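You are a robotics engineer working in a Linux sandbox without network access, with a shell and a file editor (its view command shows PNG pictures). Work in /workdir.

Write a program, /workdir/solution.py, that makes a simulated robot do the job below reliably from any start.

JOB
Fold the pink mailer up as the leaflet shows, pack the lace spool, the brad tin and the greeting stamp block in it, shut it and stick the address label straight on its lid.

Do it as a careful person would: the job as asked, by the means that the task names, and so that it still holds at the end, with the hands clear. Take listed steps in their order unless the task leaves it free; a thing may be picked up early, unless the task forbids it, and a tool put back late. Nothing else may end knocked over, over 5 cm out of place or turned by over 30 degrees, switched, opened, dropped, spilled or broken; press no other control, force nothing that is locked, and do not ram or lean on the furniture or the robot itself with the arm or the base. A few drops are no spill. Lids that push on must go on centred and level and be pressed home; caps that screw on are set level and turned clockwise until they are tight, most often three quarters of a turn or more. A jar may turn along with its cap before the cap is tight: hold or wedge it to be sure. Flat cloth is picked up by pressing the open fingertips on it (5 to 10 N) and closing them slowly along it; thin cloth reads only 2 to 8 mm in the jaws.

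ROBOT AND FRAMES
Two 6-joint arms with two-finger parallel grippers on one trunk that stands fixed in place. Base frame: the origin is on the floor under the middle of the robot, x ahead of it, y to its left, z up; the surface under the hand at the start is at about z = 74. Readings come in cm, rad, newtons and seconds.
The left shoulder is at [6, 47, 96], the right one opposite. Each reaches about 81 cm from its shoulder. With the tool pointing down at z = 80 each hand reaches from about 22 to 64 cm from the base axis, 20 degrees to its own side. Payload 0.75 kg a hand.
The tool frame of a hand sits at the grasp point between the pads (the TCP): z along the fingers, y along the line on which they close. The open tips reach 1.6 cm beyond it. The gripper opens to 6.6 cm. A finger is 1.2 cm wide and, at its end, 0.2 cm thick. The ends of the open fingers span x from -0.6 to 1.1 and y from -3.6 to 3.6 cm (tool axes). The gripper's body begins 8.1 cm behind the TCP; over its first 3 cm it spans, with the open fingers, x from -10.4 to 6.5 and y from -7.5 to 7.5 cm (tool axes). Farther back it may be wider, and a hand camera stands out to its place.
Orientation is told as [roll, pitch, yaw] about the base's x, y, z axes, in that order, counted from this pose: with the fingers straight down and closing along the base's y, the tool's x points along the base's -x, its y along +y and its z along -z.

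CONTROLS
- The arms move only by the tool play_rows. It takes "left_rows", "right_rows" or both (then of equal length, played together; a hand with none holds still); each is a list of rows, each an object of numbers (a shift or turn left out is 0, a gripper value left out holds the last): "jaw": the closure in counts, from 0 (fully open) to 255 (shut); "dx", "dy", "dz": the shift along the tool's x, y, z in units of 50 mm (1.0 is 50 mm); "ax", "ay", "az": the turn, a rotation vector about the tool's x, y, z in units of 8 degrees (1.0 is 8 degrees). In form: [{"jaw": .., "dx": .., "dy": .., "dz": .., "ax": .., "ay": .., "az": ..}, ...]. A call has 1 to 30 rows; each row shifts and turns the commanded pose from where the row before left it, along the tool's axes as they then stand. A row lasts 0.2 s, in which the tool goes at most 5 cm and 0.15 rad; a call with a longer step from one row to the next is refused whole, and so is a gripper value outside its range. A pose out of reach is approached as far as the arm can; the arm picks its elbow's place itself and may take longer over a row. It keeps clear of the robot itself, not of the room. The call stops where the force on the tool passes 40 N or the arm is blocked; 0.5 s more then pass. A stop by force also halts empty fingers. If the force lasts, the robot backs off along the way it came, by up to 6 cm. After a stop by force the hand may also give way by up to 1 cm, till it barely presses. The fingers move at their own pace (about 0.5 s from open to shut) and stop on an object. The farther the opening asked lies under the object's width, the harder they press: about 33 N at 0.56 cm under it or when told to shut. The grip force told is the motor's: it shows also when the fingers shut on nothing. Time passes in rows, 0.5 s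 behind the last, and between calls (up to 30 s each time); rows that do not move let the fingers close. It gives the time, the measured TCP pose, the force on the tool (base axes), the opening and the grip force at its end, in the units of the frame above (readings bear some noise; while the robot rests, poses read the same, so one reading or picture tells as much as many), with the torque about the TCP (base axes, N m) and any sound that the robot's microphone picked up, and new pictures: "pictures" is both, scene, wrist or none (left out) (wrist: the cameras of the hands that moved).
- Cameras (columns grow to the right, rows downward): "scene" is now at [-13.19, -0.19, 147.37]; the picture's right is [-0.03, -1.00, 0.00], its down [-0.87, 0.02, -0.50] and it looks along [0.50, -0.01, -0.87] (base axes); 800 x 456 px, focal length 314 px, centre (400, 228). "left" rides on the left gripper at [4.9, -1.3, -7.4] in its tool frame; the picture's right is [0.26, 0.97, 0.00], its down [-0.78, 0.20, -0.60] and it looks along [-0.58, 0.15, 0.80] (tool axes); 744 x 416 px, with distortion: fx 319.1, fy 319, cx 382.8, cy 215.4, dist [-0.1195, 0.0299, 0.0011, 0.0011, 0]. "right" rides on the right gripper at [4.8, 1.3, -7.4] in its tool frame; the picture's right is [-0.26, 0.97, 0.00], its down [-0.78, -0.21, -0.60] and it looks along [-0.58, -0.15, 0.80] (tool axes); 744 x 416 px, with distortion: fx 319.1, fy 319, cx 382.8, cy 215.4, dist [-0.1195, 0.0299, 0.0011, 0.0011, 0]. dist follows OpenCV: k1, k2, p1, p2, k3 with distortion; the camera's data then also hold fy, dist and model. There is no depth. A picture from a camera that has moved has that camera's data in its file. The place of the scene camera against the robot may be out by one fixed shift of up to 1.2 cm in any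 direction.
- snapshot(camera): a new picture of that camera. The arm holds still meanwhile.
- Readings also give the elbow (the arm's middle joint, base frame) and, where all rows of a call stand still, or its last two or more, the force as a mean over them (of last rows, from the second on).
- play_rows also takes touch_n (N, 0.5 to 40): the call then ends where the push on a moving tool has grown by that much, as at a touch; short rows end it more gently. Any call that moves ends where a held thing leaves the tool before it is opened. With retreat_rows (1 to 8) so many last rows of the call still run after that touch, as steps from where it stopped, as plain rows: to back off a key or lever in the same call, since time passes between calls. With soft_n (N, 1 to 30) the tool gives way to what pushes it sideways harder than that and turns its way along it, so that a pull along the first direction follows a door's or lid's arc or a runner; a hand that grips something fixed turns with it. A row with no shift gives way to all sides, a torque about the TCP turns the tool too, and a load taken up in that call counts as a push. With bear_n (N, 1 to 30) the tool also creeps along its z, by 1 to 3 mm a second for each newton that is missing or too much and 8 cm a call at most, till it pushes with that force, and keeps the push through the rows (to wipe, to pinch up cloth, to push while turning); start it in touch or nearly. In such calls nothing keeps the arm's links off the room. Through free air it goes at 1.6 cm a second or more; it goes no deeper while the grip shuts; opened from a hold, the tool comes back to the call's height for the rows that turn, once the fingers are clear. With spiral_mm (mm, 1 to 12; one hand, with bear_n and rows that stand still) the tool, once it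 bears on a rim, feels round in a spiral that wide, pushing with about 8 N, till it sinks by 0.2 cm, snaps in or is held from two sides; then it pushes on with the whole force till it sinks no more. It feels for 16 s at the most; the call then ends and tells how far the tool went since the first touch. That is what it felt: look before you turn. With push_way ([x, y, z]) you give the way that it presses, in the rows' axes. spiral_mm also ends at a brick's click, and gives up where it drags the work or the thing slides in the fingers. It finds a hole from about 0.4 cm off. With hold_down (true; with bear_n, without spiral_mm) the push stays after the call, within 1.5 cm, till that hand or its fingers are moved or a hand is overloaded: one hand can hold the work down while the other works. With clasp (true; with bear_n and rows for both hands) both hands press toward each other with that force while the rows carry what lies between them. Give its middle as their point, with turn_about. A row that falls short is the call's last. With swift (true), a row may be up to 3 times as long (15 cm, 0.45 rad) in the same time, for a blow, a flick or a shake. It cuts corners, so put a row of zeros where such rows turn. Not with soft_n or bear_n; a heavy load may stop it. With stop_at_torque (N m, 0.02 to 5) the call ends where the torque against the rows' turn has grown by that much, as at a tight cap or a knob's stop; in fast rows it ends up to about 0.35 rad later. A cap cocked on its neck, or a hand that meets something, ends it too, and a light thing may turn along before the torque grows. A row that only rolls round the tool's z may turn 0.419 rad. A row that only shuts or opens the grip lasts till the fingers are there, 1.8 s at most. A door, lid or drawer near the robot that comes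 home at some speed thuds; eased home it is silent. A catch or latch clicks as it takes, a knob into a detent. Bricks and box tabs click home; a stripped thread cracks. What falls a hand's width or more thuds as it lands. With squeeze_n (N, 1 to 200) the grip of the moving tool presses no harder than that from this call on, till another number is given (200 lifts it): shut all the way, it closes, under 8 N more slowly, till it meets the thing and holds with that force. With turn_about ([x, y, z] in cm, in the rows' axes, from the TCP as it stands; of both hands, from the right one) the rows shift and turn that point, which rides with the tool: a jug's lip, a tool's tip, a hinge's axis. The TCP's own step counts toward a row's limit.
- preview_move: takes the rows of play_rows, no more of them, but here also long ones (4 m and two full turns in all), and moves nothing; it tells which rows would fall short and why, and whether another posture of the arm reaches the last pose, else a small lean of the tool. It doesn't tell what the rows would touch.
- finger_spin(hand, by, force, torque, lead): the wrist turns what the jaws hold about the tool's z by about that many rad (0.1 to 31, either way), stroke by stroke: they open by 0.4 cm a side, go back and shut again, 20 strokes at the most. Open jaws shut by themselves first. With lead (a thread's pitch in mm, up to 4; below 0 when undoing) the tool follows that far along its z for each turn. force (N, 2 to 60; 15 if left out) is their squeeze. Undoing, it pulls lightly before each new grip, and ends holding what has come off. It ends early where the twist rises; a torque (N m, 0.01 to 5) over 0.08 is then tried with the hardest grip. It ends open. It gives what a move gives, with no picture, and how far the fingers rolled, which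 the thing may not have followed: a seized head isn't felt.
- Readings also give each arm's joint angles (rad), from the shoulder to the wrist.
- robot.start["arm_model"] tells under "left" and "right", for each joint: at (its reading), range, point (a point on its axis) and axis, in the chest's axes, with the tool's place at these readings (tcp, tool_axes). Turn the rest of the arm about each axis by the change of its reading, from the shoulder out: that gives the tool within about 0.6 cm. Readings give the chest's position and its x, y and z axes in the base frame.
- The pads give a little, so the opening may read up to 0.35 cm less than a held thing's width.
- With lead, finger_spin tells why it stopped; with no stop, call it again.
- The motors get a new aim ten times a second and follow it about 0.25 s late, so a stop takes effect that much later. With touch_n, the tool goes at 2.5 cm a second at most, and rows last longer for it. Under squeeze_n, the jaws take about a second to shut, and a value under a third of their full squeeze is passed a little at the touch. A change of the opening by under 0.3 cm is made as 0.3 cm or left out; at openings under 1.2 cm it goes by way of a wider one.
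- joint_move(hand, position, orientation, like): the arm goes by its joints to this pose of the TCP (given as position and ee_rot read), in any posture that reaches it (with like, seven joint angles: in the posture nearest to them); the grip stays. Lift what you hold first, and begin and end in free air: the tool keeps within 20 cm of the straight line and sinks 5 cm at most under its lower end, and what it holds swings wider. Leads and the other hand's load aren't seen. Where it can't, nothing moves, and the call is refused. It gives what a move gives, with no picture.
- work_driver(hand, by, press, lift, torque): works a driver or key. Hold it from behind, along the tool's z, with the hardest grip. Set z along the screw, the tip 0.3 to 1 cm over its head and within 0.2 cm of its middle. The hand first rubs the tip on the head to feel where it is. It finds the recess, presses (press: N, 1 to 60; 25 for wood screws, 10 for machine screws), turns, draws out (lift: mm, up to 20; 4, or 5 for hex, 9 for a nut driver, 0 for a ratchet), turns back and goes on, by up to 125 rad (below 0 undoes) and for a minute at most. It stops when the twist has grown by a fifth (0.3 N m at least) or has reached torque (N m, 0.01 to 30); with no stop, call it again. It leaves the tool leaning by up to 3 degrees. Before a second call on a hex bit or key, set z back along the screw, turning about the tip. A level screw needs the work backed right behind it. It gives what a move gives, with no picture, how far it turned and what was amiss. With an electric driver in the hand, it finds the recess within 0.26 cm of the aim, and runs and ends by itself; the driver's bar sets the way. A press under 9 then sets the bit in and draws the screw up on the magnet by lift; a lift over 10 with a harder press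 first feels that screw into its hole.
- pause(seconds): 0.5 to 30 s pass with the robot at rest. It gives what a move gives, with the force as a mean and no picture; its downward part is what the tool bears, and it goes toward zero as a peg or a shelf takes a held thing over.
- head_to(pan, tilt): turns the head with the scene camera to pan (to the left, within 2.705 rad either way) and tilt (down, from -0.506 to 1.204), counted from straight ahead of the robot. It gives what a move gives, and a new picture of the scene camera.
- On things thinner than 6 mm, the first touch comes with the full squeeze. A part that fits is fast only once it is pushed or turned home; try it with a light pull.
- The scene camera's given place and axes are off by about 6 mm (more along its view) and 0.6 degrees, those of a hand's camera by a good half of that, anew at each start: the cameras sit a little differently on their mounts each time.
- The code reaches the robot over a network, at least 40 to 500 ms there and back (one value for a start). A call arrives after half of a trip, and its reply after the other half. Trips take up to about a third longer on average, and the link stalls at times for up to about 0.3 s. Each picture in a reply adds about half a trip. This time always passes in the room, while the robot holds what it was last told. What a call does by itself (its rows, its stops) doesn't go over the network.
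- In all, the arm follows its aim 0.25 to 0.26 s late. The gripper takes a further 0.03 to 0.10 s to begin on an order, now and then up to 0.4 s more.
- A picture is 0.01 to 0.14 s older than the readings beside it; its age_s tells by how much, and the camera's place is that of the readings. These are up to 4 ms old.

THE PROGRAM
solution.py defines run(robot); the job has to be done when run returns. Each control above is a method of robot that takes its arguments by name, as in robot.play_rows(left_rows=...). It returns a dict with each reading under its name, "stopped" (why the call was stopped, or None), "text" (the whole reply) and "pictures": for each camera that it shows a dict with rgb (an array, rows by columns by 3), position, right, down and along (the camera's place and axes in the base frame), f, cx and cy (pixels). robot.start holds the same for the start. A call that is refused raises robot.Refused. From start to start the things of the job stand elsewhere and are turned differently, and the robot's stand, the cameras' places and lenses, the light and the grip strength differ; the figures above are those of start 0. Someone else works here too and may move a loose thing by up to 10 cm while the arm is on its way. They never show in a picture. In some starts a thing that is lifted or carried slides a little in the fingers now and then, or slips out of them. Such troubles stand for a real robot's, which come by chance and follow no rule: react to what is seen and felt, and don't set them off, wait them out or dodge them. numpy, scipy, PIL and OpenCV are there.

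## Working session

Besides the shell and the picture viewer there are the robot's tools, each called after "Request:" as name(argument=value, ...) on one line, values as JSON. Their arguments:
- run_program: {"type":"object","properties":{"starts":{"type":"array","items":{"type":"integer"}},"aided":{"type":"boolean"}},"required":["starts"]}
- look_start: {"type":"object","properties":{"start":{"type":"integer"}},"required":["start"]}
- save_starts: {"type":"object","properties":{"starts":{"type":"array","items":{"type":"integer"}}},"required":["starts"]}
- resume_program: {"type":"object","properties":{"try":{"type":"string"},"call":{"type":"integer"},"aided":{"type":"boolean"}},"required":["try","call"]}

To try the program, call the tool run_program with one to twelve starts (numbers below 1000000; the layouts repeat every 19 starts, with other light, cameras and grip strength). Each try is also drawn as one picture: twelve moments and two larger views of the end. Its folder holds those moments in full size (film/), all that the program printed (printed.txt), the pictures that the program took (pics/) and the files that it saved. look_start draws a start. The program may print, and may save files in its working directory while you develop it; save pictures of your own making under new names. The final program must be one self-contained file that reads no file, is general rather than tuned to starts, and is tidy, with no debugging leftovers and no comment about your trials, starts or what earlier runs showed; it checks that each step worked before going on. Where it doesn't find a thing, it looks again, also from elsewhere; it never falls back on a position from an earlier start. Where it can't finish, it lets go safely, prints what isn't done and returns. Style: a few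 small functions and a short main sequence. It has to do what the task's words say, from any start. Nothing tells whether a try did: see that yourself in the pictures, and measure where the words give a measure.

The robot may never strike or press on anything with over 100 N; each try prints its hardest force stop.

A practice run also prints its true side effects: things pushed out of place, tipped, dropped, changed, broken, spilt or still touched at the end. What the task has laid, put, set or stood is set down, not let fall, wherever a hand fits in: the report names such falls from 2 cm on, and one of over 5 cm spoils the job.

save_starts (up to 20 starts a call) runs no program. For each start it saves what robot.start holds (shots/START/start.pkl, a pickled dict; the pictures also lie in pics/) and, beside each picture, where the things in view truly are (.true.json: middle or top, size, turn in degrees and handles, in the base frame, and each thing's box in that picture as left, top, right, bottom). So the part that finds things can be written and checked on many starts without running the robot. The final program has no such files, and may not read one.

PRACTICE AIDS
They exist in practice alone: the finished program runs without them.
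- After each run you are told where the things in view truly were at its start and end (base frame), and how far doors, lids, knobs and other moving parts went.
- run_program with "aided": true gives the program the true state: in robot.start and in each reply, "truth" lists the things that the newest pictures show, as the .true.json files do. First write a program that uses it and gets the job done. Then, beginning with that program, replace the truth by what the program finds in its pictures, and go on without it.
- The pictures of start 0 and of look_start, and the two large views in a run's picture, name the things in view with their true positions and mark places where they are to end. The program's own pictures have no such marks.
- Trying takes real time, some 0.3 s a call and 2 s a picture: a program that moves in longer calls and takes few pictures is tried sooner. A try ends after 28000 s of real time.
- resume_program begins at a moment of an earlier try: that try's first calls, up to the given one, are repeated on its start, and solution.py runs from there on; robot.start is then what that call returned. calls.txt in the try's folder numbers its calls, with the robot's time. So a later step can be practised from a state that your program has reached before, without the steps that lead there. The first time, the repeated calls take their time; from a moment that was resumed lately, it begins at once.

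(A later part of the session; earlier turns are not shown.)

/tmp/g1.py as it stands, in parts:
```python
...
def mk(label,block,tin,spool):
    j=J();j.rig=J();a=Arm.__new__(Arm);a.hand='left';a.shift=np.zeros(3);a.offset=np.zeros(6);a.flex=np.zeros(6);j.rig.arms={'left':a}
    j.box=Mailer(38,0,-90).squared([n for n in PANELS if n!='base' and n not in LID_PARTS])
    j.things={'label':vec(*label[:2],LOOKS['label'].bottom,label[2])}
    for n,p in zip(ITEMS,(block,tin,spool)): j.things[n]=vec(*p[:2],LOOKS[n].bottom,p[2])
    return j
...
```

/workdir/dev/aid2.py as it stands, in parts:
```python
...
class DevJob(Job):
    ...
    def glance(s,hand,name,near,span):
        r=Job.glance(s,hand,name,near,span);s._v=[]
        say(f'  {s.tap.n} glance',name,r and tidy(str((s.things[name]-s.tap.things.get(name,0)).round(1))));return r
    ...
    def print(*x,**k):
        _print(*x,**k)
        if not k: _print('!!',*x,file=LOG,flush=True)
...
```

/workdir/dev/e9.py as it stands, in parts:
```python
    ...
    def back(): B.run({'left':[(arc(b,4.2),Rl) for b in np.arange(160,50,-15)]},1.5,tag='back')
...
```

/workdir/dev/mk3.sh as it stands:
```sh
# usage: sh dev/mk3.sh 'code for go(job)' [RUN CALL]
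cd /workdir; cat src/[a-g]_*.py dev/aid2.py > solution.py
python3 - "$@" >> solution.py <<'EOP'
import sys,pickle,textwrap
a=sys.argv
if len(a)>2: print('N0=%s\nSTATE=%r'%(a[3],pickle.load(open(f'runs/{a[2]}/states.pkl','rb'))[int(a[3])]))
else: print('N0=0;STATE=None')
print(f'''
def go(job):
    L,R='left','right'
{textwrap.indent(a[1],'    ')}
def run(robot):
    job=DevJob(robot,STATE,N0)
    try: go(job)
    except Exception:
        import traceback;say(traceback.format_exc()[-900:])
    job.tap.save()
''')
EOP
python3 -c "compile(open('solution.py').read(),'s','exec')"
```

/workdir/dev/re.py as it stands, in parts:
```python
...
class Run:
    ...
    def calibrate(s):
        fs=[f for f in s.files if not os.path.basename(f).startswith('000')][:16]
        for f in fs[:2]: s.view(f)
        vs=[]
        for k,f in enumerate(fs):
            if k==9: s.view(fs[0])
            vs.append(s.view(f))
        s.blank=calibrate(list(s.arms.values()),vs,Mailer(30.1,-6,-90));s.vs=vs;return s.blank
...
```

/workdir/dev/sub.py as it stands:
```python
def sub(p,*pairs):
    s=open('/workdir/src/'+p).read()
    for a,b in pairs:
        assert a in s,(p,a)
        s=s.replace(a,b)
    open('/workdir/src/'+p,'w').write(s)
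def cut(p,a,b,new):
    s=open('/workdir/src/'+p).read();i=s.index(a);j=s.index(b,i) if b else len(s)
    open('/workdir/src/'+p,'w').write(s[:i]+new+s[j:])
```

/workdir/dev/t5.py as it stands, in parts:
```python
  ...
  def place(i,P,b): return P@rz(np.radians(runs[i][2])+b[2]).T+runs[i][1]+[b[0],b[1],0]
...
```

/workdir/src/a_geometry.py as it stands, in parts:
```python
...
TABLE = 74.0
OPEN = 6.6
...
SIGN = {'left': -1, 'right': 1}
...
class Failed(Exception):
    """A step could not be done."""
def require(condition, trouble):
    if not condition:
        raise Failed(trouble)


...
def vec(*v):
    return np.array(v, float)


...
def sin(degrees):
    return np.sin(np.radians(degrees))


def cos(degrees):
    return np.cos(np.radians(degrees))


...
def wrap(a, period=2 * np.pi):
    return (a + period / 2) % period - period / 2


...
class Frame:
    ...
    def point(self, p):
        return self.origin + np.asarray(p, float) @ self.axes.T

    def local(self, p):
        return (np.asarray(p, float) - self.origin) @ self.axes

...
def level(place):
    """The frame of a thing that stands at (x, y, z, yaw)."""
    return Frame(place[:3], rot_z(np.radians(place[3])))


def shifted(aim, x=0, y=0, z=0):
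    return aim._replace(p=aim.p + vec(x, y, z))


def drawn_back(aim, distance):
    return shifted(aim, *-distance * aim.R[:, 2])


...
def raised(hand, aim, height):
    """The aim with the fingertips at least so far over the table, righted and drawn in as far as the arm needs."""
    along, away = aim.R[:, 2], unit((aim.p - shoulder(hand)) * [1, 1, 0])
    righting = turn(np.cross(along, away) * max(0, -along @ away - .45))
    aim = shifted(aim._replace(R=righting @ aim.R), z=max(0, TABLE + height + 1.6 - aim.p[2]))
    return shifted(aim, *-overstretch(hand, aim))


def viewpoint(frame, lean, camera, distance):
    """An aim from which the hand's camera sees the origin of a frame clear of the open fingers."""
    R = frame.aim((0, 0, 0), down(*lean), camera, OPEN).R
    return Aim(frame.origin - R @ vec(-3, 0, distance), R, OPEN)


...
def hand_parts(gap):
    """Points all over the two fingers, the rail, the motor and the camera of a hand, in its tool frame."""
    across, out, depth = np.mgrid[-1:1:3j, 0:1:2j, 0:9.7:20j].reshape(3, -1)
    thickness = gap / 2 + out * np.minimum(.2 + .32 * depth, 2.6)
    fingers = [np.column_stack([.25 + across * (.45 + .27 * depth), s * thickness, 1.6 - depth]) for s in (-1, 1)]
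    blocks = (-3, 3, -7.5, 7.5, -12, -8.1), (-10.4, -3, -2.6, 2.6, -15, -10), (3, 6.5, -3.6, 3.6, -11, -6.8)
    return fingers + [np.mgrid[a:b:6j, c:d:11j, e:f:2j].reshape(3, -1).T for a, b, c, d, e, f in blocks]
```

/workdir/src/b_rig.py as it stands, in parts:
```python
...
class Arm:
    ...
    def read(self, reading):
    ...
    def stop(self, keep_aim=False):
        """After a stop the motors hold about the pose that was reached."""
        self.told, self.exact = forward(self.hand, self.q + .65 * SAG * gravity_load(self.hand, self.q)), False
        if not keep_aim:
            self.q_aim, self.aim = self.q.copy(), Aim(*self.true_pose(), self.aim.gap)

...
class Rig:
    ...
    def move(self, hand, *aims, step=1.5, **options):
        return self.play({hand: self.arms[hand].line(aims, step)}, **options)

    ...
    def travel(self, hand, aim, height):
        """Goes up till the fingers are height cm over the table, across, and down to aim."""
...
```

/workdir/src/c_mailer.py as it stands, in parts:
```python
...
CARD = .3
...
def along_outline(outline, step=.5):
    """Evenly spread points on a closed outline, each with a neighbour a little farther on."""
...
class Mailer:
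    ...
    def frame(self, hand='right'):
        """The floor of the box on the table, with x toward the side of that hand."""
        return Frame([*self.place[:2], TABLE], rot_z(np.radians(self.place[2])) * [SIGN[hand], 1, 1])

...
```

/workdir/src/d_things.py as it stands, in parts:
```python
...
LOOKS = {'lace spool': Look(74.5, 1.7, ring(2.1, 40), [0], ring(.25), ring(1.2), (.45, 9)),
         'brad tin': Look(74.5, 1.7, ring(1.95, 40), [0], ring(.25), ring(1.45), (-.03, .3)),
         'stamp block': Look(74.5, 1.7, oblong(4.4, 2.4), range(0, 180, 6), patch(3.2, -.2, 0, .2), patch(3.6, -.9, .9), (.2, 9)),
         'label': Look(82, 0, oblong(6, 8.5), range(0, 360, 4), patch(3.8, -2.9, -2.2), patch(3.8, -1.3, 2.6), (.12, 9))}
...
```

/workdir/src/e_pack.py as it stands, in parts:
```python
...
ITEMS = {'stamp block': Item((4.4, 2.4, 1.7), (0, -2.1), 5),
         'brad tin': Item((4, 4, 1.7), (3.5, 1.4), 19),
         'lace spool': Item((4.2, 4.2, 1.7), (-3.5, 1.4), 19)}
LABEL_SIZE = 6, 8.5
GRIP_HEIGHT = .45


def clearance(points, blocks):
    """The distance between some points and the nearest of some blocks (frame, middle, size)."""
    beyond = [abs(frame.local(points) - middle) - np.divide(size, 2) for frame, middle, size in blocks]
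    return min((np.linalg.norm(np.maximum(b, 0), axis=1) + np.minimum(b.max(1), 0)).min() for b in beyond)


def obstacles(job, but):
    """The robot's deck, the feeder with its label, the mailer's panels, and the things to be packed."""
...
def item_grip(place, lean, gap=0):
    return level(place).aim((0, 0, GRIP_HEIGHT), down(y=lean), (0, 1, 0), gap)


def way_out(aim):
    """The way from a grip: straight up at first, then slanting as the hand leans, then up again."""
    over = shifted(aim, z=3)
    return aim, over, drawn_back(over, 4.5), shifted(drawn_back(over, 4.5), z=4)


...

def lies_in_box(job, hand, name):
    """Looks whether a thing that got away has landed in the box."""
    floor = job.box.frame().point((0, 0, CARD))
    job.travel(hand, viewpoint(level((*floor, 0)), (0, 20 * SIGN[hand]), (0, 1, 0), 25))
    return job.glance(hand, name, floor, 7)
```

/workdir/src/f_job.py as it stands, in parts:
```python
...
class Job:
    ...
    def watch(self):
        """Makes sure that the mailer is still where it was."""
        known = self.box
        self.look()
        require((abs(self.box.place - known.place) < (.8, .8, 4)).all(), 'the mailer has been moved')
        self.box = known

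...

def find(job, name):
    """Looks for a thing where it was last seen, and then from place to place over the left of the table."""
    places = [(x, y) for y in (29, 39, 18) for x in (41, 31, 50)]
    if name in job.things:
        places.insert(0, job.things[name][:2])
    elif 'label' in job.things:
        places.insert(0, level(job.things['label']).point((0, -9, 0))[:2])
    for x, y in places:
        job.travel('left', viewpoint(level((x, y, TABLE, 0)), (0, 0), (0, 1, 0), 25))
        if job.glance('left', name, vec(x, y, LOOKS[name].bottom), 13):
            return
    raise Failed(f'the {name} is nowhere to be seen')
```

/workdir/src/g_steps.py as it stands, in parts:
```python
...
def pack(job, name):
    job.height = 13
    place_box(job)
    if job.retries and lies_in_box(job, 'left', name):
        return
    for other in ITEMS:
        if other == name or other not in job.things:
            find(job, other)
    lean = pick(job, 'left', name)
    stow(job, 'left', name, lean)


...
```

```bash
cd /workdir && cp src/e_pack.py /tmp/e_pack_098.py && python3 - <<'E'
exec(open('dev/sub.py').read())
sub('e_pack.py',("""LABEL_SIZE = 6, 8.5
""","""Grip = namedtuple('Grip', 'width depth spin lean rise')
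LABEL_SIZE = 6, 8.5
"""))
cut('e_pack.py','def way_out(aim)','def lies_in_box','''def way_out(job, name, grip, gap):
    """The way from a grip: straight up at first, then slanting as the hand leans, then up again."""
    aim = item_grip(job.things[name] + vec(0, 0, 0, grip.spin), grip.lean, gap)
    over = shifted(aim, z=grip.rise)
    clear = drawn_back(over, 7.5 - grip.rise)
    return aim, over, clear, shifted(clear, z=4)


def room(job, name, grip):
    """The least distance from other things that the hand keeps on its way to a grip, and what it takes on the way back."""
    way, size = way_out(job, name, grip, grip.width + 2), ITEMS[name].size
    hand = np.vstack([*hand_parts(way[0].gap), *hand_parts(grip.width)[:2]]) @ way[0].R.T
    thing = level(job.things[name]).point(np.mgrid[-.4:.4:3j, -.4:.4:3j, 0:1:2j].reshape(3, -1).T * size) - way[0].p
    stops = np.vstack([np.linspace(a.p, b.p, 4, endpoint=False) for a, b in zip(way, way[1:])])[:, None]
    return clearance(np.vstack([*stops + hand, *stops[2:] + thing]), obstacles(job, name))


def best_grip(job, hand, name):
    """How to take a thing: as it is to be set down if that leaves the hand room, else leaning more."""
    arm, ((width, depth, _), _, usual), choices = job.rig.arms[hand], ITEMS[name], []
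    for lean, rise in np.add([usual, 0], [(0, 3), (15, 3), (-15, 3), (30, 3), (-30, 3), (15, 1), (30, 1), (-30, 1)]):
        for spin in range(0, 360, 20 if depth == width else 90) if abs(lean) < 36 else ():
            grip = Grip(*((depth, width) if spin % 180 else (width, depth)), spin, lean, rise)
            joints = [arm.joints(aim) for aim in way_out(job, name, grip, 0)[::3]]
            if all(q is not None for q in joints):
                choices.append((min(room(job, name, grip), 1.3) - .1 * abs(joints[0][5]) - .2 * (width - grip.width), grip))
        if choices and max(choices)[0] > .7:
            break
    require(choices, f'the {name} is out of reach')
    return max(choices)[1]


def holds(job, hand, grip):
    return abs(job.rig.arms[hand].gap - grip.width + .1) < .6


def pick(job, hand, name):
    """Looks at a thing once more from just above, takes it by its sides and lifts it. Gives the grip."""
    grip, known = best_grip(job, hand, name), job.things[name]
    job.travel(hand, way_out(job, name, grip, OPEN)[2])
    if job.glance(hand, name, known, 2):
        job.things[name][3] = known[3] + wrap(job.things[name][3] - known[3], 180)
    aim, over, *_ = way_out(job, name, grip, grip.width + 2)
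    job.rig.move(hand, over, free=True)
    require(job.rig.move(hand, aim, step=.5, touch_n=25), f'the fingers do not get round the {name}')
    job.rig.grip(hand, 0, squeeze=15)
    require(holds(job, hand, grip), f'the fingers missed the {name}')
    job.taken_from[hand], *onward = way_out(job, name, grip, 0)
    job.rig.move(hand, *onward)
    return grip


def stow(job, hand, name, grip):
    """Sets the thing in the hand down on its place in the box, edge first if it was taken with an unusual lean."""
    floor, (_, berth, usual) = job.box.frame(), ITEMS[name]
    dip = grip.depth / 2 * abs(sin(grip.lean - usual))

    def at(x, y, z, gap=0):
        return item_grip((*floor.point((x, y, z + dip)), job.box.place[2]), usual, gap)
    gate = SIGN[hand] * 26, -2, 12
    job.travel(hand, at(*gate))
    if holds(job, hand, grip):
        job.watch()
    for z, step in (9, 1.5), (1.2, 1.5), (.1, .3):
        if holds(job, hand, grip):
            job.rig.move(hand, at(*berth, z), step=step)
    held = holds(job, hand, grip)
    del job.taken_from[hand]
    job.rig.grip(hand, grip.width + 1)
    job.rig.move(hand, raised(hand, job.rig.arms[hand].aim, 9), at(*gate, grip.width + 1))
    require(held, f'the {name} has slipped from the fingers')
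    job.things[name] = vec(*floor.point((*berth, CARD)), job.box.place[2])


''')
sub('g_steps.py',("""    lean = pick(job, 'left', name)
    stow(job, 'left', name, lean)
""","""    stow(job, 'left', name, pick(job, 'left', name))
"""))
E
cat > /tmp/g2.py <<'E'
__name__='x';exec(open('/tmp/g1.py').read())
LAY=[(39.6,29.4,-92),(41.7,28.2,-94),(46.7,27.2,-98),(41,34.8,-87),(35.6,25.6,-88),(42.7,27.6,-100),(37.6,29.8,-95),(40.7,33,-97),(42,33.5,-96),(49.6,25.8,-90),(46.5,29.9,-93),(50.9,30.4,-93),(47,28.3,-97),(48.9,29.4,-89),(44.4,29.2,-92),(44.5,28.7,-101),(45.7,30.4,-88),(40.6,29.8,-96),(38.8,29.8,84)]
def nominal(L):
    F=level((*L[:2],0,L[2]));return [vec(*F.point((x,y,0))[:2],L[2]*(y>-8)) for x,y in((0,-6.8),(4.7,-11.9),(-4.7,-11.9))]
def cases(n,seed=0):
    g=np.random.default_rng(seed);out=[]
    while len(out)<n:
        L=LAY[g.integers(19)];k=g.choice([0,0,1,2]);a=g.uniform(0,6.28);d=g.uniform(4,9);dy=g.uniform(-15,15)*(k==0);name=list(ITEMS)[k]
        for t in np.arange(0,1.001,.02):
            P=nominal(L);P[k]+=t*vec(*d*vec(np.cos(a),np.sin(a)),dy);j=mk(L,*P)
            for o in list(ITEMS)[:k]: del j.things[o]
            o=LOOKS[name].outline
            pts=along_outline(np.column_stack([o.real,o.imag]))[:,0];pts=level(j.things[name]).point(np.column_stack([pts,0*pts[:,0]+1]))
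            if clearance(pts,obstacles(j,name)[:2])<.05 or any(np.linalg.norm(pts[:,:2]-p[:2],axis=1).min()<2.15 for o,p in j.things.items() if o not in(name,'label')): break
            last=j
        out.append((last,name))
    return out
def where(j,n): return (n[:5],j.things['label'][[0,1,3]].round().tolist(),level(j.things['label']).local(j.things[n][:3])[:2].round(1).tolist(),round(j.things[n][3]-j.things['label'][3]))
E
cat > /tmp/g3.py <<'E'
exec(open('/tmp/g2.py').read())
rs=[]
def tell(j,n):
    g=best_grip(j,'left',n);return f"{n[:5]} w{g.width} spin {wrap(g.spin+j.things[n][3]-j.things['label'][3],360):4.0f} lean {g.lean} rise {g.rise} room {room(j,n,g):.1f}"
for L in LAY[::3]+LAY[11:12]:
    j=mk(L,*nominal(L));o=[]
    for n in ITEMS: o.append(tell(j,n));del j.things[n]
    print(L,*o,sep=' | ')
t=time.time();print('94:',tell(mk((38.8,29.9,85),(41.5,25.8,82),(51.1,33.5,0),(50.2,24.1,0)),'stamp block'),time.time()-t)
for j,n in cases(120):
    try: r=room(j,n,best_grip(j,'left',n))
    except Failed: r=-9
    rs.append(r)
    if r<.25: print(*where(j,n),r>-9 and tell(j,n))
rs=np.array(rs);print([(t,float((rs<t).mean().round(2))) for t in(-.3,0,.25,.4,.7)])
E
time python3 /tmp/g3.py
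```

```text
(39.6, 29.4, -92) | stamp w4.4 spin -180 lean -10 rise 3 room 1.5 | brad  w4 spin  112 lean 19 rise 3 room 2.0 | lace  w4.2 spin -108 lean 19 rise 3 room 2.3
(41, 34.8, -87) | stamp w4.4 spin    0 lean 20 rise 3 room 1.3 | brad  w4 spin  107 lean 19 rise 3 room 2.4 | lace  w4.2 spin -113 lean 19 rise 3 room 1.9
(37.6, 29.8, -95) | stamp w4.4 spin -180 lean -10 rise 3 room 1.5 | brad  w4 spin  115 lean 19 rise 3 room 1.6 | lace  w4.2 spin -105 lean 19 rise 3 room 2.1
(49.6, 25.8, -90) | stamp w4.4 spin    0 lean 20 rise 3 room 1.3 | brad  w4 spin   50 lean 19 rise 3 room 1.8 | lace  w4.2 spin   70 lean 19 rise 3 room 2.4
(47, 28.3, -97) | stamp w4.4 spin    0 lean 20 rise 3 room 1.1 | brad  w4 spin   97 lean 19 rise 3 room 2.5 | lace  w4.2 spin   77 lean 19 rise 3 room 1.9
(44.5, 28.7, -101) | stamp w4.4 spin    0 lean 20 rise 3 room 1.0 | brad  w4 spin  101 lean 19 rise 3 room 2.4 | lace  w4.2 spin   81 lean 19 rise 3 room 1.5
(38.8, 29.8, 84) | stamp w4.4 spin    0 lean 5 rise 3 room 0.8 | brad  w4 spin   -4 lean 19 rise 3 room 3.0 | lace  w4.2 spin  -24 lean 19 rise 3 room 4.7
(50.9, 30.4, -93) | stamp w4.4 spin    0 lean 20 rise 3 room 1.2 | brad  w4 spin   93 lean 19 rise 3 room 2.1 | lace  w4.2 spin -107 lean 19 rise 3 room 2.3
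94: stamp w4.4 spin   -3 lean 35 rise 1 room 0.1 0.7236559391021729
stamp [40.0, 29.0, -92.0] [5.5, -3.4] -6 stamp w4.4 spin  174 lean -10 rise 3 room -0.2
stamp [41.0, 30.0, -96.0] [4.3, -8.5] 12 stamp w4.4 spin -168 lean 5 rise 3 room 0.2
stamp [40.0, 29.0, -92.0] [-2.8, -3.4] 8 stamp w4.4 spin    8 lean 35 rise 1 room -0.1
stamp [41.0, 35.0, -87.0] [8.5, -8.4] 14 stamp w4.4 spin -166 lean 5 rise 3 room -0.0
stamp [38.0, 30.0, -95.0] [0.3, -3.3] 4 stamp w4.4 spin -176 lean -10 rise 3 room -0.2
brad  [41.0, 30.0, -96.0] [3.1, -4.3] 96 brad  w4 spin   36 lean 34 rise 1 room 0.2
stamp [47.0, 28.0, -97.0] [-0.9, -9.5] 1 stamp w2.4 spin   91 lean 35 rise 3 room 0.1
stamp [50.0, 26.0, -90.0] [-1.1, -9.1] 6 stamp w4.4 spin -174 lean 20 rise 3 room -0.2
stamp [49.0, 29.0, -89.0] [-7.1, -3.4] 9 stamp w4.4 spin    9 lean 35 rise 1 room 0.1
brad  [36.0, 26.0, -88.0] [-1.4, -14.4] 88 brad  w4 spin -132 lean 34 rise 3 room -0.2
stamp [41.0, 33.0, -97.0] [-1.1, -9.4] -5 stamp w4.4 spin  175 lean 20 rise 3 room -0.1
stamp [41.0, 35.0, -87.0] [4.7, -8.5] 9 stamp w4.4 spin -171 lean 5 rise 3 room 0.1
stamp [42.0, 34.0, -96.0] [-1.0, -9.4] 1 stamp w4.4 spin -179 lean 20 rise 3 room -0.3
stamp [39.0, 30.0, 84.0] [-0.9, -9.5] 4 stamp w2.4 spin  -86 lean 20 rise 3 room 0.2
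stamp [36.0, 26.0, -88.0] [-0.3, -3.4] -5 stamp w4.4 spin  175 lean -10 rise 3 room -0.2
stamp [43.0, 28.0, -100.0] [-1.8, -8.7] -1 stamp w4.4 spin  179 lean 5 rise 3 room -0.1
stamp [50.0, 26.0, -90.0] [1.4, -9.1] 2 stamp w4.4 spin -178 lean 5 rise 3 room -0.1
brad  [44.0, 29.0, -92.0] [-0.9, -10.1] 92 brad  w4 spin   92 lean 34 rise 3 room 0.2
stamp [49.0, 29.0, -89.0] [-4.8, -3.4] 8 stamp w4.4 spin    8 lean 35 rise 1 room 0.1
[(-0.3, 0.0), (0, 0.09), (0.25, 0.16), (0.4, 0.32), (0.7, 0.39)]
real	1m51.818s
user	1m46.509s
sys	0m4.584s
```

```bash
cd /workdir && python3 - <<'E'
exec(open('dev/sub.py').read())
sub('e_pack.py',("""                choices.append((min(room(job, name, grip), 1.3) - .1 * abs(joints[0][5]) - .2 * (width - grip.width), grip))
""","""                safety = np.interp(room(job, name, grip), (-1, .3, 1.3), (-6, .3, 1.3))
                choices.append((safety - .1 * abs(joints[0][5]) - .2 * (width - grip.width), grip))
"""),("(15, 1), (30, 1), (-30, 1)]","(15, 1), (30, 1), (-30, 1), (37, 1)]"),("if abs(lean) < 36 else","if abs(lean) < 43 else"))
E
cat >> /tmp/g3.py <<'E'
E
sed -i 's/^for L in LAY\[::3\]+LAY\[11:12\]:/for L in []:/' /tmp/g3.py; time python3 /tmp/g3.py
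cat > /tmp/g4.py <<'E'
exec(open('/tmp/g2.py').read())
new=best_grip;newroom=room
G=dict(globals());exec(open('/tmp/e_pack_098.py').read(),G)
for L in LAY:
    j=mk(L,*nominal(L))
    for n in ITEMS:
        g=new(j,'left',n);s,l=G['best_grip'](j,'left',n)
        if abs(wrap(g.spin+j.things[n][3]-s,360))>1 or l!=g.lean or g.rise!=3: print(L,n,g,s,l)
        del j.things[n]
print('compared')
E
python3 /tmp/g4.py
```

```text
94: stamp w4.4 spin   -3 lean 35 rise 1 room 0.1 0.7727084159851074
stamp [40.0, 29.0, -92.0] [5.5, -3.4] -6 stamp w4.4 spin  174 lean -25 rise 1 room -0.1
stamp [41.0, 30.0, -96.0] [4.3, -8.5] 12 stamp w4.4 spin -168 lean 5 rise 3 room 0.2
stamp [40.0, 29.0, -92.0] [-2.8, -3.4] 8 stamp w4.4 spin    8 lean 35 rise 1 room -0.1
stamp [38.0, 30.0, -95.0] [0.3, -3.3] 4 stamp w4.4 spin -176 lean -25 rise 1 room -0.1
brad  [41.0, 30.0, -96.0] [3.1, -4.3] 96 brad  w4 spin   36 lean 34 rise 1 room 0.2
stamp [47.0, 28.0, -97.0] [-0.9, -9.5] 1 stamp w2.4 spin   91 lean 42 rise 1 room 0.1
stamp [50.0, 26.0, -90.0] [-1.1, -9.1] 6 stamp w4.4 spin -174 lean 20 rise 3 room -0.2
brad  [36.0, 26.0, -88.0] [-1.4, -14.4] 88 brad  w4 spin -132 lean 34 rise 3 room -0.2
stamp [41.0, 33.0, -97.0] [-1.1, -9.4] -5 stamp w4.4 spin  175 lean 20 rise 3 room -0.1
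stamp [41.0, 35.0, -87.0] [4.7, -8.5] 9 stamp w4.4 spin -171 lean 5 rise 3 room 0.1
stamp [42.0, 34.0, -96.0] [-1.0, -9.4] 1 stamp w2.4 spin   91 lean 35 rise 3 room 0.0
stamp [39.0, 30.0, 84.0] [-0.9, -9.5] 4 stamp w2.4 spin  -86 lean 20 rise 3 room 0.2
stamp [36.0, 26.0, -88.0] [-0.3, -3.4] -5 stamp w4.4 spin  175 lean -25 rise 1 room -0.1
stamp [43.0, 28.0, -100.0] [-1.8, -8.7] -1 stamp w4.4 spin  179 lean 5 rise 3 room -0.1
stamp [50.0, 26.0, -90.0] [1.4, -9.1] 2 stamp w4.4 spin -178 lean 5 rise 3 room -0.1
brad  [44.0, 29.0, -92.0] [-0.9, -10.1] 92 brad  w4 spin   92 lean 34 rise 3 room 0.2
[(-0.3, 0.0), (0, 0.08), (0.25, 0.13), (0.4, 0.32), (0.7, 0.39)]
compared
real	1m45.312s
user	1m40.784s
sys	0m4.238s
```

```bash
cd /workdir && python3 - <<'E'
exec(open('dev/sub.py').read())
sub('e_pack.py',("""    for lean, rise in np.add([usual, 0], [(0, 3), (15, 3), (-15, 3), (30, 3), (-30, 3), (15, 1), (30, 1), (-30, 1), (37, 1)]):
""","""    for lean, rise in np.add(LEANS_AND_RISES, (usual, 0)):
"""),("""GRIP_HEIGHT = .45
""","""GRIP_HEIGHT = .45
LEANS_AND_RISES = (0, 3), (15, 3), (-15, 3), (30, 3), (-30, 3), (15, 1), (30, 1), (-30, 1), (37, 1), (-40, 1)
"""))
cut('f_job.py','def find(job, name)','','''def search_places(job, name):
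    """Places to look at, each with the side for the camera: where a thing should be, under the label, all over the left of the table."""
    if name in job.things:
        yield job.things[name][:2], (0, 1, 0)
    if 'label' in job.things:
        feeder = level(job.things['label'])
        yield from ((feeder.point((0, -9, 0))[:2], side) for side in ((0, 1, 0), -feeder.axes[:, 1]))
    yield from (((x, y), (0, side, 0)) for side in (1, -1) for y in (29, 39, 18) for x in (41, 31, 50))


def find(job, name):
    for (x, y), side in search_places(job, name):
        aim = viewpoint(level((x, y, TABLE, 0)), (0, 0), side, 25)
        if job.rig.arms['left'].joints(aim) is not None:
            job.travel('left', aim)
            if job.glance('left', name, vec(x, y, LOOKS[name].bottom), 13):
                return
    raise Failed(f'the {name} is nowhere to be seen')
''')
E
time python3 /tmp/g3.py | cut -c1-110
cat > dev/inject.py <<'E'
# usage: python3 dev/inject.py RUN  -> prints code that sets the calibration of an unaided run
import sys
exec(open('/workdir/dev/re.py').read())
r=Run(sys.argv[1]);r.calibrate()
for h,a in r.arms.items():
    print(f"a=job.rig.arms['{h}'];a.offset,a.flex,a.mount,a.shift=map(np.array,{[np.round(v,5).tolist() for v in(a.offset,a.flex,a.mount,a.shift)]});a.stop()")
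E
python3 dev/inject.py 102_start94 > /tmp/cal94.txt; cat /tmp/cal94.txt | cut -c1-200
sh dev/mk3.sh "$(cat /tmp/cal94.txt)
job.place=vec(38,0,-90);job.box=Mailer(38.3,0,-90).squared([n for n in PANELS if n!='base' and n not in LID_PARTS]);job.unsure={'back wall':3};job.parked={L,R};job.height=13
find(job,'label');job.things['stamp block']=vec(45.7,29.2,74.5,84);job.park(L)
steps(job,11)"
```

```text
94: stamp w4.4 spin   -3 lean 35 rise 1 room 0.1 0.8769607543945312
stamp [40.0, 29.0, -92.0] [5.5, -3.4] -6 stamp w4.4 spin  174 lean -35 rise 1 room 0.2
stamp [41.0, 30.0, -96.0] [4.3, -8.5] 12 stamp w4.4 spin -168 lean 5 rise 3 room 0.2
stamp [40.0, 29.0, -92.0] [-2.8, -3.4] 8 stamp w4.4 spin -172 lean -35 rise 1 room 0.1
stamp [47.0, 28.0, -97.0] [-0.9, -9.5] 1 stamp w2.4 spin   91 lean 42 rise 1 room 0.1
stamp [50.0, 26.0, -90.0] [-1.1, -9.1] 6 stamp w4.4 spin -174 lean 20 rise 3 room -0.2
brad  [36.0, 26.0, -88.0] [-1.4, -14.4] 88 brad  w4 spin -132 lean 34 rise 3 room -0.2
stamp [41.0, 33.0, -97.0] [-1.1, -9.4] -5 stamp w4.4 spin  175 lean 20 rise 3 room -0.1
stamp [41.0, 35.0, -87.0] [4.7, -8.5] 9 stamp w4.4 spin -171 lean 5 rise 3 room 0.1
stamp [42.0, 34.0, -96.0] [-1.0, -9.4] 1 stamp w2.4 spin   91 lean 35 rise 3 room 0.0
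stamp [39.0, 30.0, 84.0] [-0.9, -9.5] 4 stamp w2.4 spin  -86 lean 20 rise 3 room 0.2
stamp [43.0, 28.0, -100.0] [-1.8, -8.7] -1 stamp w4.4 spin  179 lean 5 rise 3 room -0.1
stamp [50.0, 26.0, -90.0] [1.4, -9.1] 2 stamp w4.4 spin -178 lean 5 rise 3 room -0.1
brad  [44.0, 29.0, -92.0] [-0.9, -10.1] 92 brad  w4 spin   92 lean 34 rise 3 room 0.2
[(-0.3, 0.0), (0, 0.04), (0.25, 0.11), (0.4, 0.3), (0.7, 0.39)]
real	1m49.982s
user	1m45.064s
sys	0m4.628s
Traceback (most recent call last):
  File "/workdir/dev/inject.py", line 3, in <module>
    exec(open('/workdir/dev/re.py').read())
  File "<string>", line 1, in <module>
  File "<string>", line 1, in <module>
  File "/workdir/dev/re.py", line 1, in <module>
    exec(open('/workdir/dev/vis.py').read())
  File "<string>", line 1, in <module>
AttributeError: module 're' has no attribute 'match' (consider renaming '/workdir/dev/re.py' since it has the same name as the standard library module named 're' and prevents importing that standard library module)
```

Request:
resume_program(try="102_start94", call=294, aided=true)

```text
start 94: the program ran to its end; ended at 997 s after 161 calls; force stops 0; side effects: none; picture: runs/108_start94/film.png
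truly, at the start (base frame, cm): pink mailer middle [26.2, -3.9, 74.1], turned -86.0 degrees; lace spool middle [50.2, 24.0, 75.3], turned -96.0 degrees; pink mailer inside top [26.6, -3.9, 74.3], turned -86.0 degrees; brad tin middle [51.1, 33.3, 75.3], turned 84.0 degrees; greeting stamp block middle [45.7, 29.2, 75.3], turned 84.0 degrees; address label middle [38.8, 29.8, 82.0], turned 84.0 degrees; pink mailer back wall middle [35.0, -3.4, 74.1], turned to -0.0 degrees (shut 90.0, open 0.0); pink mailer lid middle [43.6, -2.8, 74.1], turned to -0.0 degrees (shut 90.0, open 0.0); pink mailer left back ear middle [34.1, 8.1, 74.1], turned to 0.0 degrees (shut 90.0, open 0.0); pink mailer left lid wing middle [43.0, 7.7, 74.1], turned to 0.0 degrees (shut 90.0, open 0.0); label feeder middle [34.8, 30.2, 78.2], turned 84.0 degrees; pink mailer right back ear middle [35.6, -14.9, 74.1], turned to 0.0 degrees (shut 90.0, open 0.0); brick chimney middle [45.5, 41.5, 75.7], turned -82.0 degrees; pink mailer left outer wall middle [25.4, 8.5, 74.1], turned to -0.0 degrees (shut 90.0, open 0.0); pink mailer right lid wing middle [44.3, -13.3, 74.1], turned to 0.0 degrees (shut 90.0, open 0.0); little street lamp middle [52.0, 43.0, 77.8], turned 90.0 degrees
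truly, at the end (base frame, cm): pink mailer middle [38.1, 9.2, 74.1], turned -92.0 degrees; lace spool middle [50.2, 24.1, 75.3], turned -95.0 degrees; pink mailer inside top [38.5, 9.2, 74.3], turned -92.0 degrees; brad tin middle [51.1, 33.5, 75.3], turned 85.0 degrees; greeting stamp block middle [41.5, 25.8, 75.3], turned 82.0 degrees; address label middle [38.8, 29.9, 82.0], turned 85.0 degrees; pink mailer left lid wing middle [44.1, 19.6, 86.0], turned to 0.0 degrees (shut 90.0, open 0.0); pink mailer tuck flap middle [44.0, 9.1, 94.2], turned to -0.0 degrees (shut 90.0, open 0.0); pink mailer left wall top middle [38.3, 18.2, 80.5], turned to 87.9 degrees (shut 90.0, open 0.0); pink mailer lid middle [43.8, 9.1, 85.9], turned to -0.4 degrees (shut 90.0, open 0.0); pink mailer left outer wall middle [38.3, 18.6, 77.3], turned to 89.6 degrees (shut 90.0, open 0.0); pink mailer left inner wall middle [38.3, 17.9, 77.4], turned to 91.5 degrees (shut 90.0, open 0.0); pink mailer left front ear middle [35.2, 18.3, 77.2], turned to 89.5 degrees (shut 90.0, open 0.0); pink mailer left back ear middle [41.5, 18.1, 77.2], turned to 89.5 degrees (shut 90.0, open 0.0); label feeder middle [34.8, 30.3, 78.2], turned 85.0 degrees; brown project board middle [40.9, 29.7, 74.2], turned 85.0 degrees
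truly, parts that move: pink mailer back wall turns from 90 (shut) to 0 (open) degrees: -0 at the start, -0 to 89.5 on the way, 89.5 at the end; pink mailer lid turns from 90 (shut) to 0 (open) degrees: -0 at the start, -0.5 to 0.2 on the way, -0.4 at the end; pink mailer left back ear turns from 90 (shut) to 0 (open) degrees: 0 at the start, 0 to 89.5 on the way, 89.5 at the end; pink mailer left lid wing turns from 90 (shut) to 0 (open) degrees: 0 at the start, 0 to 0 on the way, 0 at the end; pink mailer right back ear turns from 90 (shut) to 0 (open) degrees: 0 at the start, 0 to 89.5 on the way, 89.5 at the end; pink mailer left outer wall turns from 90 (shut) to 0 (open) degrees: -0 at the start, -0 to 89.6 on the way, 89.6 at the end; pink mailer right lid wing turns from 90 (shut) to 0 (open) degrees: 0 at the start, 0 to 0 on the way, 0 at the end; pink mailer right wall top turns from 90 (shut) to 0 (open) degrees: 87.3 at the start, 87.3 to 87.3 on the way, 87.3 at the end
packing the stamp block: the mailer does not look as it should
packing the stamp block: the mailer does not look as it should
packing the stamp block: the mailer does not look as it should
packing the stamp block: the box does not come into place
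NOT DONE packing the stamp block
```

```bash
cd /workdir && cp dev/final_098.py solution.py; d=$(ls -d runs/*/ | tail -1); sed -n '1,/^== 12/p' ${d}out.txt | cut -c1-170; grep '!!\|^==' ${d}out.txt | tr '\n' ';'
```

```text
1 tr l [22.7 -0.4 18.8] e[-0.1 0 0.2] F[-4 6 0] w6.6 | rwt=87 lwt=87 row=90 riw=92 low=90 liw=92 box[38.7 0 -90 0] 
2 travel.restate |  
3 tr l [32.4 2.6 23.6] e[0.1 -0.1 0.2] F[0 0 -3] w6.6 |  
  4 glance label [0 1.2 0 0]
5 tr l [22 -0.4 18.6] e[0 -0.1 -0.4] F[0 1 3] w6.6 | rbe=90 rfe=90 
== 11 packing the stamp block from call 5
8 tr l [22.1 -6.3 25.1] e[0.1 0 0.1] F[-3 4 1] w6.6 |  
9 tr r [21.1 0.7 18.7] e[0 0 0] F[2 -1 -1] w6.6 |  
10 travel.restate |  
11 tr r [22.1 -6.5 25.1] e[0.1 -0.2 0.1] F[-3 4 1] w6.6 | lfe=90 
14 tr l [22.1 4.7 24.8] e[0.1 0 -0.2] F[3 -5 -1] w6.6 | lbe=90 
15 tr r [22.1 4.7 24.6] e[0.1 0 -0.4] F[3 -5 -2] w6.6 |  
  17 look lrlrlr a0.16 [-0.4 0 0] fw=90/0 bw=90/0
!! packing the stamp block: the mailer does not look as it should
  19 look lr a0.55 [1.2 -1.8 2.8] fw=90/0 bw=94/0
20 tr l [9 -2.8 13] e[0 -0.2 0] F[5 -4 0] w3.0 | fw=90 bw=89 
  21 look r a0.63 [1.5 -1.8 1] bw=94/89
22 tr l [8.9 -2.8 3.1] e[-0.1 -0.2 0.1] F[-2 1 4] w3.0 |  box[38.8 1.5 -88 0] 
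23 hold_side.grip l [8.9 -2.8 3] e[0 -0.2 0] F[1 0 1] w0.0 |  
24 place_box.hold_side l [9.1 -2.9 2.5] e[-0.1 -0.2 0] F[0 0 2] w0.0 |  
25 place_box.draw_box l [10.7 -4 3.1] e[-0.3 0 0.1] F[-5 4 -3] w0.0 |  
26 place_box.draw_box l [9.2 -2.8 2.5] e[-0.1 -0.1 0] F[0 0 1] w0.0 |  box[38.6 2.2 -89 0] 
27 place_box.release l [9.2 -2.8 2.5] e[0 0 0] F[-1 1 1] w0.0 |  
28 release.grip l [9.2 -2.9 2.4] e[0 0 -0.1] F[0 0 2] w2.5 |  box[38.1 4 -92 0] 
29 place_box.release l [9 -2.8 9.6] e[-0.1 0 0] F[0 -1 -3] w2.5 |  
30 tr l [22 0.1 19.2] e[0 0.1 0.2] F[-2 5 0] w6.6 |  
31 tr r [22 0 19.2] e[0 0 0.2] F[-2 5 0] w6.6 |  
34 tr l [22 -6.1 25.2] e[0 -0.1 0.2] F[-3 5 1] w6.6 |  
35 tr r [22 -6 25.1] e[0 0 0.1] F[-3 4 1] w6.6 |  
38 tr l [22.2 5 24.8] e[0.2 0 -0.2] F[1 -4 0] w6.6 |  
39 tr r [22.1 4.9 24.7] e[0.1 0 -0.3] F[2 -5 -2] w6.6 |  
  41 look lrlrlr a0.07 [-0.1 -4 2] bw=94/89
!! packing the stamp block: the mailer does not look as it should
44 tr l [22 -6 25.2] e[0 0 0.2] F[-3 4 2] w6.6 |  
45 tr r [22 -6 25.1] e[0 0 0.1] F[-3 4 1] w6.6 |  
48 tr l [22.1 5 24.7] e[0.1 0.1 -0.3] F[1 -4 -1] w6.6 |  
49 tr r [22 5.1 24.7] e[0 0.1 -0.3] F[2 -5 -2] w6.6 |  
  51 look lrlrlr a0.43 [1.4 -2.2 1.9] bw=97/89
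52 tr l [8.9 -2.6 12.9] e[-0.1 0 -0.1] F[3 -3 -1] w3.0 |  
  53 look r a0.85 [1.3 -2.1 1.1] bw=95/89
54 tr l [8.8 -2.7 3.1] e[-0.2 -0.1 0.1] F[-1 1 2] w3.0 |  box[38.2 5 -91 0] 
55 hold_side.grip l [8.9 -2.8 2.8] e[-0.1 -0.2 -0.2] F[2 -2 2] w0.0 |  
56 place_box.hold_side l [9 -3 2.5] e[-0.2 -0.2 -0.1] F[-1 0 1] w0.0 |  
57 place_box.draw_box l [7.2 -4.1 3] e[0.1 0 0] F[4 -4 2] w0.0 |  
58 place_box.draw_box l [9.4 -2.9 2.5] e[0.1 -0.1 0] F[-1 0 1] w0.0 |  
59 place_box.release l [9.5 -3 2.4] e[0.2 -0.1 -0.2] F[-3 2 0] w0.0 |  
60 release.grip l [9.5 -3 2.4] e[0.2 -0.1 -0.2] F[-2 1 0] w2.5 |  
61 place_box.release l [9.2 -2.9 9.5] e[0 0 0] F[-1 0 -3] w2.5 |  
62 tr l [22 0.1 19.2] e[0 0 0.2] F[-2 4 -1] w6.6 |  
63 tr r [22 0 19.2] e[0 0 0.2] F[-2 6 0] w6.6 |  
66 tr l [22 -6 25.1] e[0 0 0.1] F[-3 5 1] w6.6 |  
67 tr r [22 -6 25.3] e[0 -0.1 0.3] F[-4 4 0] w6.6 |  
70 tr l [22.1 5 24.6] e[0.1 0 -0.4] F[2 -5 -1] w6.6 |  
71 tr r [22 5.1 24.6] e[0 0.1 -0.4] F[2 -4 -1] w6.6 |  
  73 look lrlrlr a0.05 [-0.2 -5.1 1] bw=97/89
!! packing the stamp block: the mailer does not look as it should
76 tr l [22 -6 25.1] e[0 0 0.1] F[-3 5 3] w6.6 |  
77 tr r [21.9 -6 25.1] e[-0.1 -0.1 0.1] F[-3 4 0] w6.6 |  
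80 tr l [22.1 5 24.7] e[0.1 0 -0.3] F[2 -5 -1] w6.6 |  
81 tr r [22.2 5 24.7] e[0.2 0.1 -0.3] F[2 -5 -1] w6.6 |  
  83 look lrlrlr a0.46 [1.9 -2.3 -2.1] bw=96/89
84 tr l [8.8 -2.7 13] e[-0.2 -0.1 0] F[3 -4 1] w3.0 |  
  85 look r a0.88 [1.8 -2.3 -2] bw=96/89
86 tr l [8.9 -2.8 3] e[-0.1 -0.1 0] F[-1 1 2] w3.0 |  box[38.2 6.3 -91 0] 
87 hold_side.grip l [8.9 -2.8 2.8] e[-0.1 -0.2 -0.2] F[-1 2 2] w0.0 |  
88 place_box.hold_side l [9.1 -2.9 2.6] e[-0.1 -0.1 0] F[0 0 3] w0.0 |  
89 place_box.draw_box l [6 -5 3] e[0.1 0 0] F[3 -2 1] w0.0 |  
90 place_box.draw_box l [9.4 -2.9 2.5] e[0.2 -0.1 -0.1] F[1 -1 1] w0.0 |  
91 place_box.release l [9.6 -3 2.3] e[0.2 -0.1 -0.1] F[-2 1 1] w0.0 |  
92 release.grip l [9.6 -3 2.3] e[0.2 -0.2 -0.2] F[1 -1 1] w2.5 |  
93 place_box.release l [9.2 -2.8 9.6] e[-0.1 0 0.1] F[0 -1 -3] w2.5 |  
94 tr l [22 0.1 19.3] e[0 0.1 0.3] F[-4 5 0] w6.6 |  
95 tr r [22 0.1 19.2] e[0 0.1 0.2] F[-3 4 0] w6.6 |  
98 tr l [22.1 -6.1 25.1] e[0.1 -0.2 0.1] F[-2 4 0] w6.6 |  
99 tr r [22 -6.1 25.1] e[0 -0.1 0.1] F[-3 3 0] w6.6 |  
102 tr l [22.1 5 24.7] e[0 0 -0.3] F[2 -5 -2] w6.6 |  
103 tr r [22 5 24.7] e[0 0 -0.3] F[3 -5 -2] w6.6 |  
  105 look lrlrlr a0.30 [1.7 -2.4 -1.4] bw=95/90
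106 tr l [8.9 -2.6 12.8] e[-0.1 0 -0.1] F[5 -4 0] w3.0 |  
  107 look r a0.84 [1.7 -2.3 -2.2] bw=95/90
108 tr l [9 -2.9 2.9] e[0 -0.3 -0.1] F[1 -1 2] w3.0 |  box[38.2 7.5 -91 0] 
109 hold_side.grip l [9 -2.9 2.8] e[0 -0.3 -0.2] F[1 -1 2] w0.0 |  
110 place_box.hold_side l [9.2 -3 2.4] e[0 -0.2 -0.2] F[2 -2 2] w0.0 |  
111 place_box.draw_box l [4.9 -4.7 3] e[0 0 0] F[5 -4 1] w0.0 |  
112 place_box.draw_box l [9.3 -2.8 2.5] e[0.1 -0.1 0] F[0 0 2] w0.0 |  
113 place_box.release l [9.5 -2.9 2.4] e[0.2 -0.1 -0.1] F[1 0 1] w0.0 |  
114 release.grip l [9.5 -3 2.4] e[0.2 -0.2 -0.2] F[-2 2 1] w2.5 |  
115 place_box.release l [9.1 -2.8 9.7] e[-0.1 0 0.1] F[0 -1 -3] w2.5 |  
116 tr l [22 0.1 19.3] e[0 0.1 0.3] F[-3 6 0] w6.6 |  
117 tr r [22 0 19.2] e[0 0 0.2] F[-3 5 0] w6.6 |  
120 tr l [22 -6 25.3] e[0.1 0 0.3] F[-3 4 0] w6.6 |  
121 tr r [21.9 -6 25] e[-0.1 0 0] F[-4 4 0] w6.6 |  
124 tr l [22.1 5.1 24.7] e[0.1 0.1 -0.3] F[3 -6 -2] w6.6 |  
125 tr r [22 5 24.8] e[0 0 -0.2] F[3 -5 -2] w6.6 |  
  127 look lrlrlr a0.31 [1.8 -2.5 -2.1] bw=95/90
128 tr l [8.7 -2.5 13] e[-0.3 0.1 0] F[1 -1 1] w3.0 |  
  129 look r a0.87 [1.7 -2.5 -2.1] bw=95/90
130 tr l [8.8 -2.7 3.1] e[-0.2 -0.1 0.1] F[-2 2 1] w3.0 |  box[38.2 8.5 -91 0] 
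131 hold_side.grip l [8.9 -2.8 2.9] e[-0.1 -0.2 -0.1] F[-1 1 2] w0.0 |  
132 place_box.hold_side l [9 -2.9 2.6] e[-0.2 -0.2 0] F[0 1 1] w0.0 |  
133 place_box.draw_box l [3.7 -4.8 3] e[0 0 0] F[5 -3 1] w0.0 |  
134 place_box.draw_box l [9.3 -2.8 2.6] e[0.1 0 0.1] F[0 0 1] w0.0 |  
135 place_box.release l [9.5 -2.9 2.5] e[0.2 -0.1 -0.1] F[-4 3 -2] w0.0 |  
136 release.grip l [9.5 -3 2.5] e[0.2 -0.2 -0.1] F[-4 3 -1] w2.5 |  
137 place_box.release l [9.2 -2.8 9.8] e[0 0 0.1] F[0 1 -3] w2.5 |  
138 tr l [22 0.1 19.3] e[0 0 0.3] F[-3 5 1] w6.6 |  
139 tr r [22 0 19.2] e[0 0 0.2] F[-2 6 1] w6.6 |  
142 tr l [22 -6.1 25] e[0 -0.1 0] F[-3 4 0] w6.6 |  
143 tr r [22.1 -6 25.1] e[0.1 0 0.1] F[-3 5 0] w6.6 |  
146 tr l [22 5.1 24.7] e[0 0.1 -0.3] F[3 -5 -2] w6.6 |  
147 tr r [22.1 5 24.7] e[0.1 0 -0.3] F[3 -5 -2] w6.6 |  
  149 look lrlrlr a0.24 [1.4 -2.6 0.7] bw=93/90
150 tr l [9.1 -2.7 12.7] e[0.1 -0.1 -0.2] F[0 0 1] w3.0 |  
  151 look r a0.82 [1.4 -2.6 0.5] bw=94/90
152 tr l [8.9 -2.6 3.2] e[-0.1 0 0.2] F[-2 1 4] w3.0 |  box[38.1 9.2 -92 0] 
153 hold_side.grip l [9 -2.6 3] e[0 0 0] F[-1 1 2] w0.0 |  
154 place_box.hold_side l [9.2 -2.8 2.6] e[0 0 0] F[-1 1 2] w0.0 |  
155 place_box.draw_box l [3.2 -4.1 3] e[0.1 0.1 0] F[5 -5 1] w0.0 |  
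156 place_box.draw_box l [9.3 -2.7 2.6] e[0.1 0 0] F[-1 1 2] w0.0 |  
157 place_box.release l [9.3 -2.8 2.5] e[0 0 0] F[0 0 2] w0.0 |  
158 release.grip l [9.6 -2.9 2.4] e[0.2 -0.2 -0.2] F[3 -1 2] w2.5 |  
159 place_box.release l [9.2 -2.6 9.7] e[-0.1 0.1 0.1] F[0 0 -4] w2.5 |  
160 tr l [22 0.1 19.3] e[0 0.1 0.3] F[-2 4 1] w6.6 |  
161 tr r [21.9 -0.1 19.1] e[-0.1 -0.1 0.1] F[-3 5 1] w6.6 |  
!! packing the stamp block: the box does not come into place
!! NOT DONE packing the stamp block
== 11 packing the stamp block from call 5;!! packing the stamp block: the mailer does not look as it should;!! packing the stamp block: the mailer does not look as it should;!! packing the stamp block: the mailer does not look as it should;!! packing the stamp block: the box does not come into place;!! NOT DONE packing the stamp block;
```

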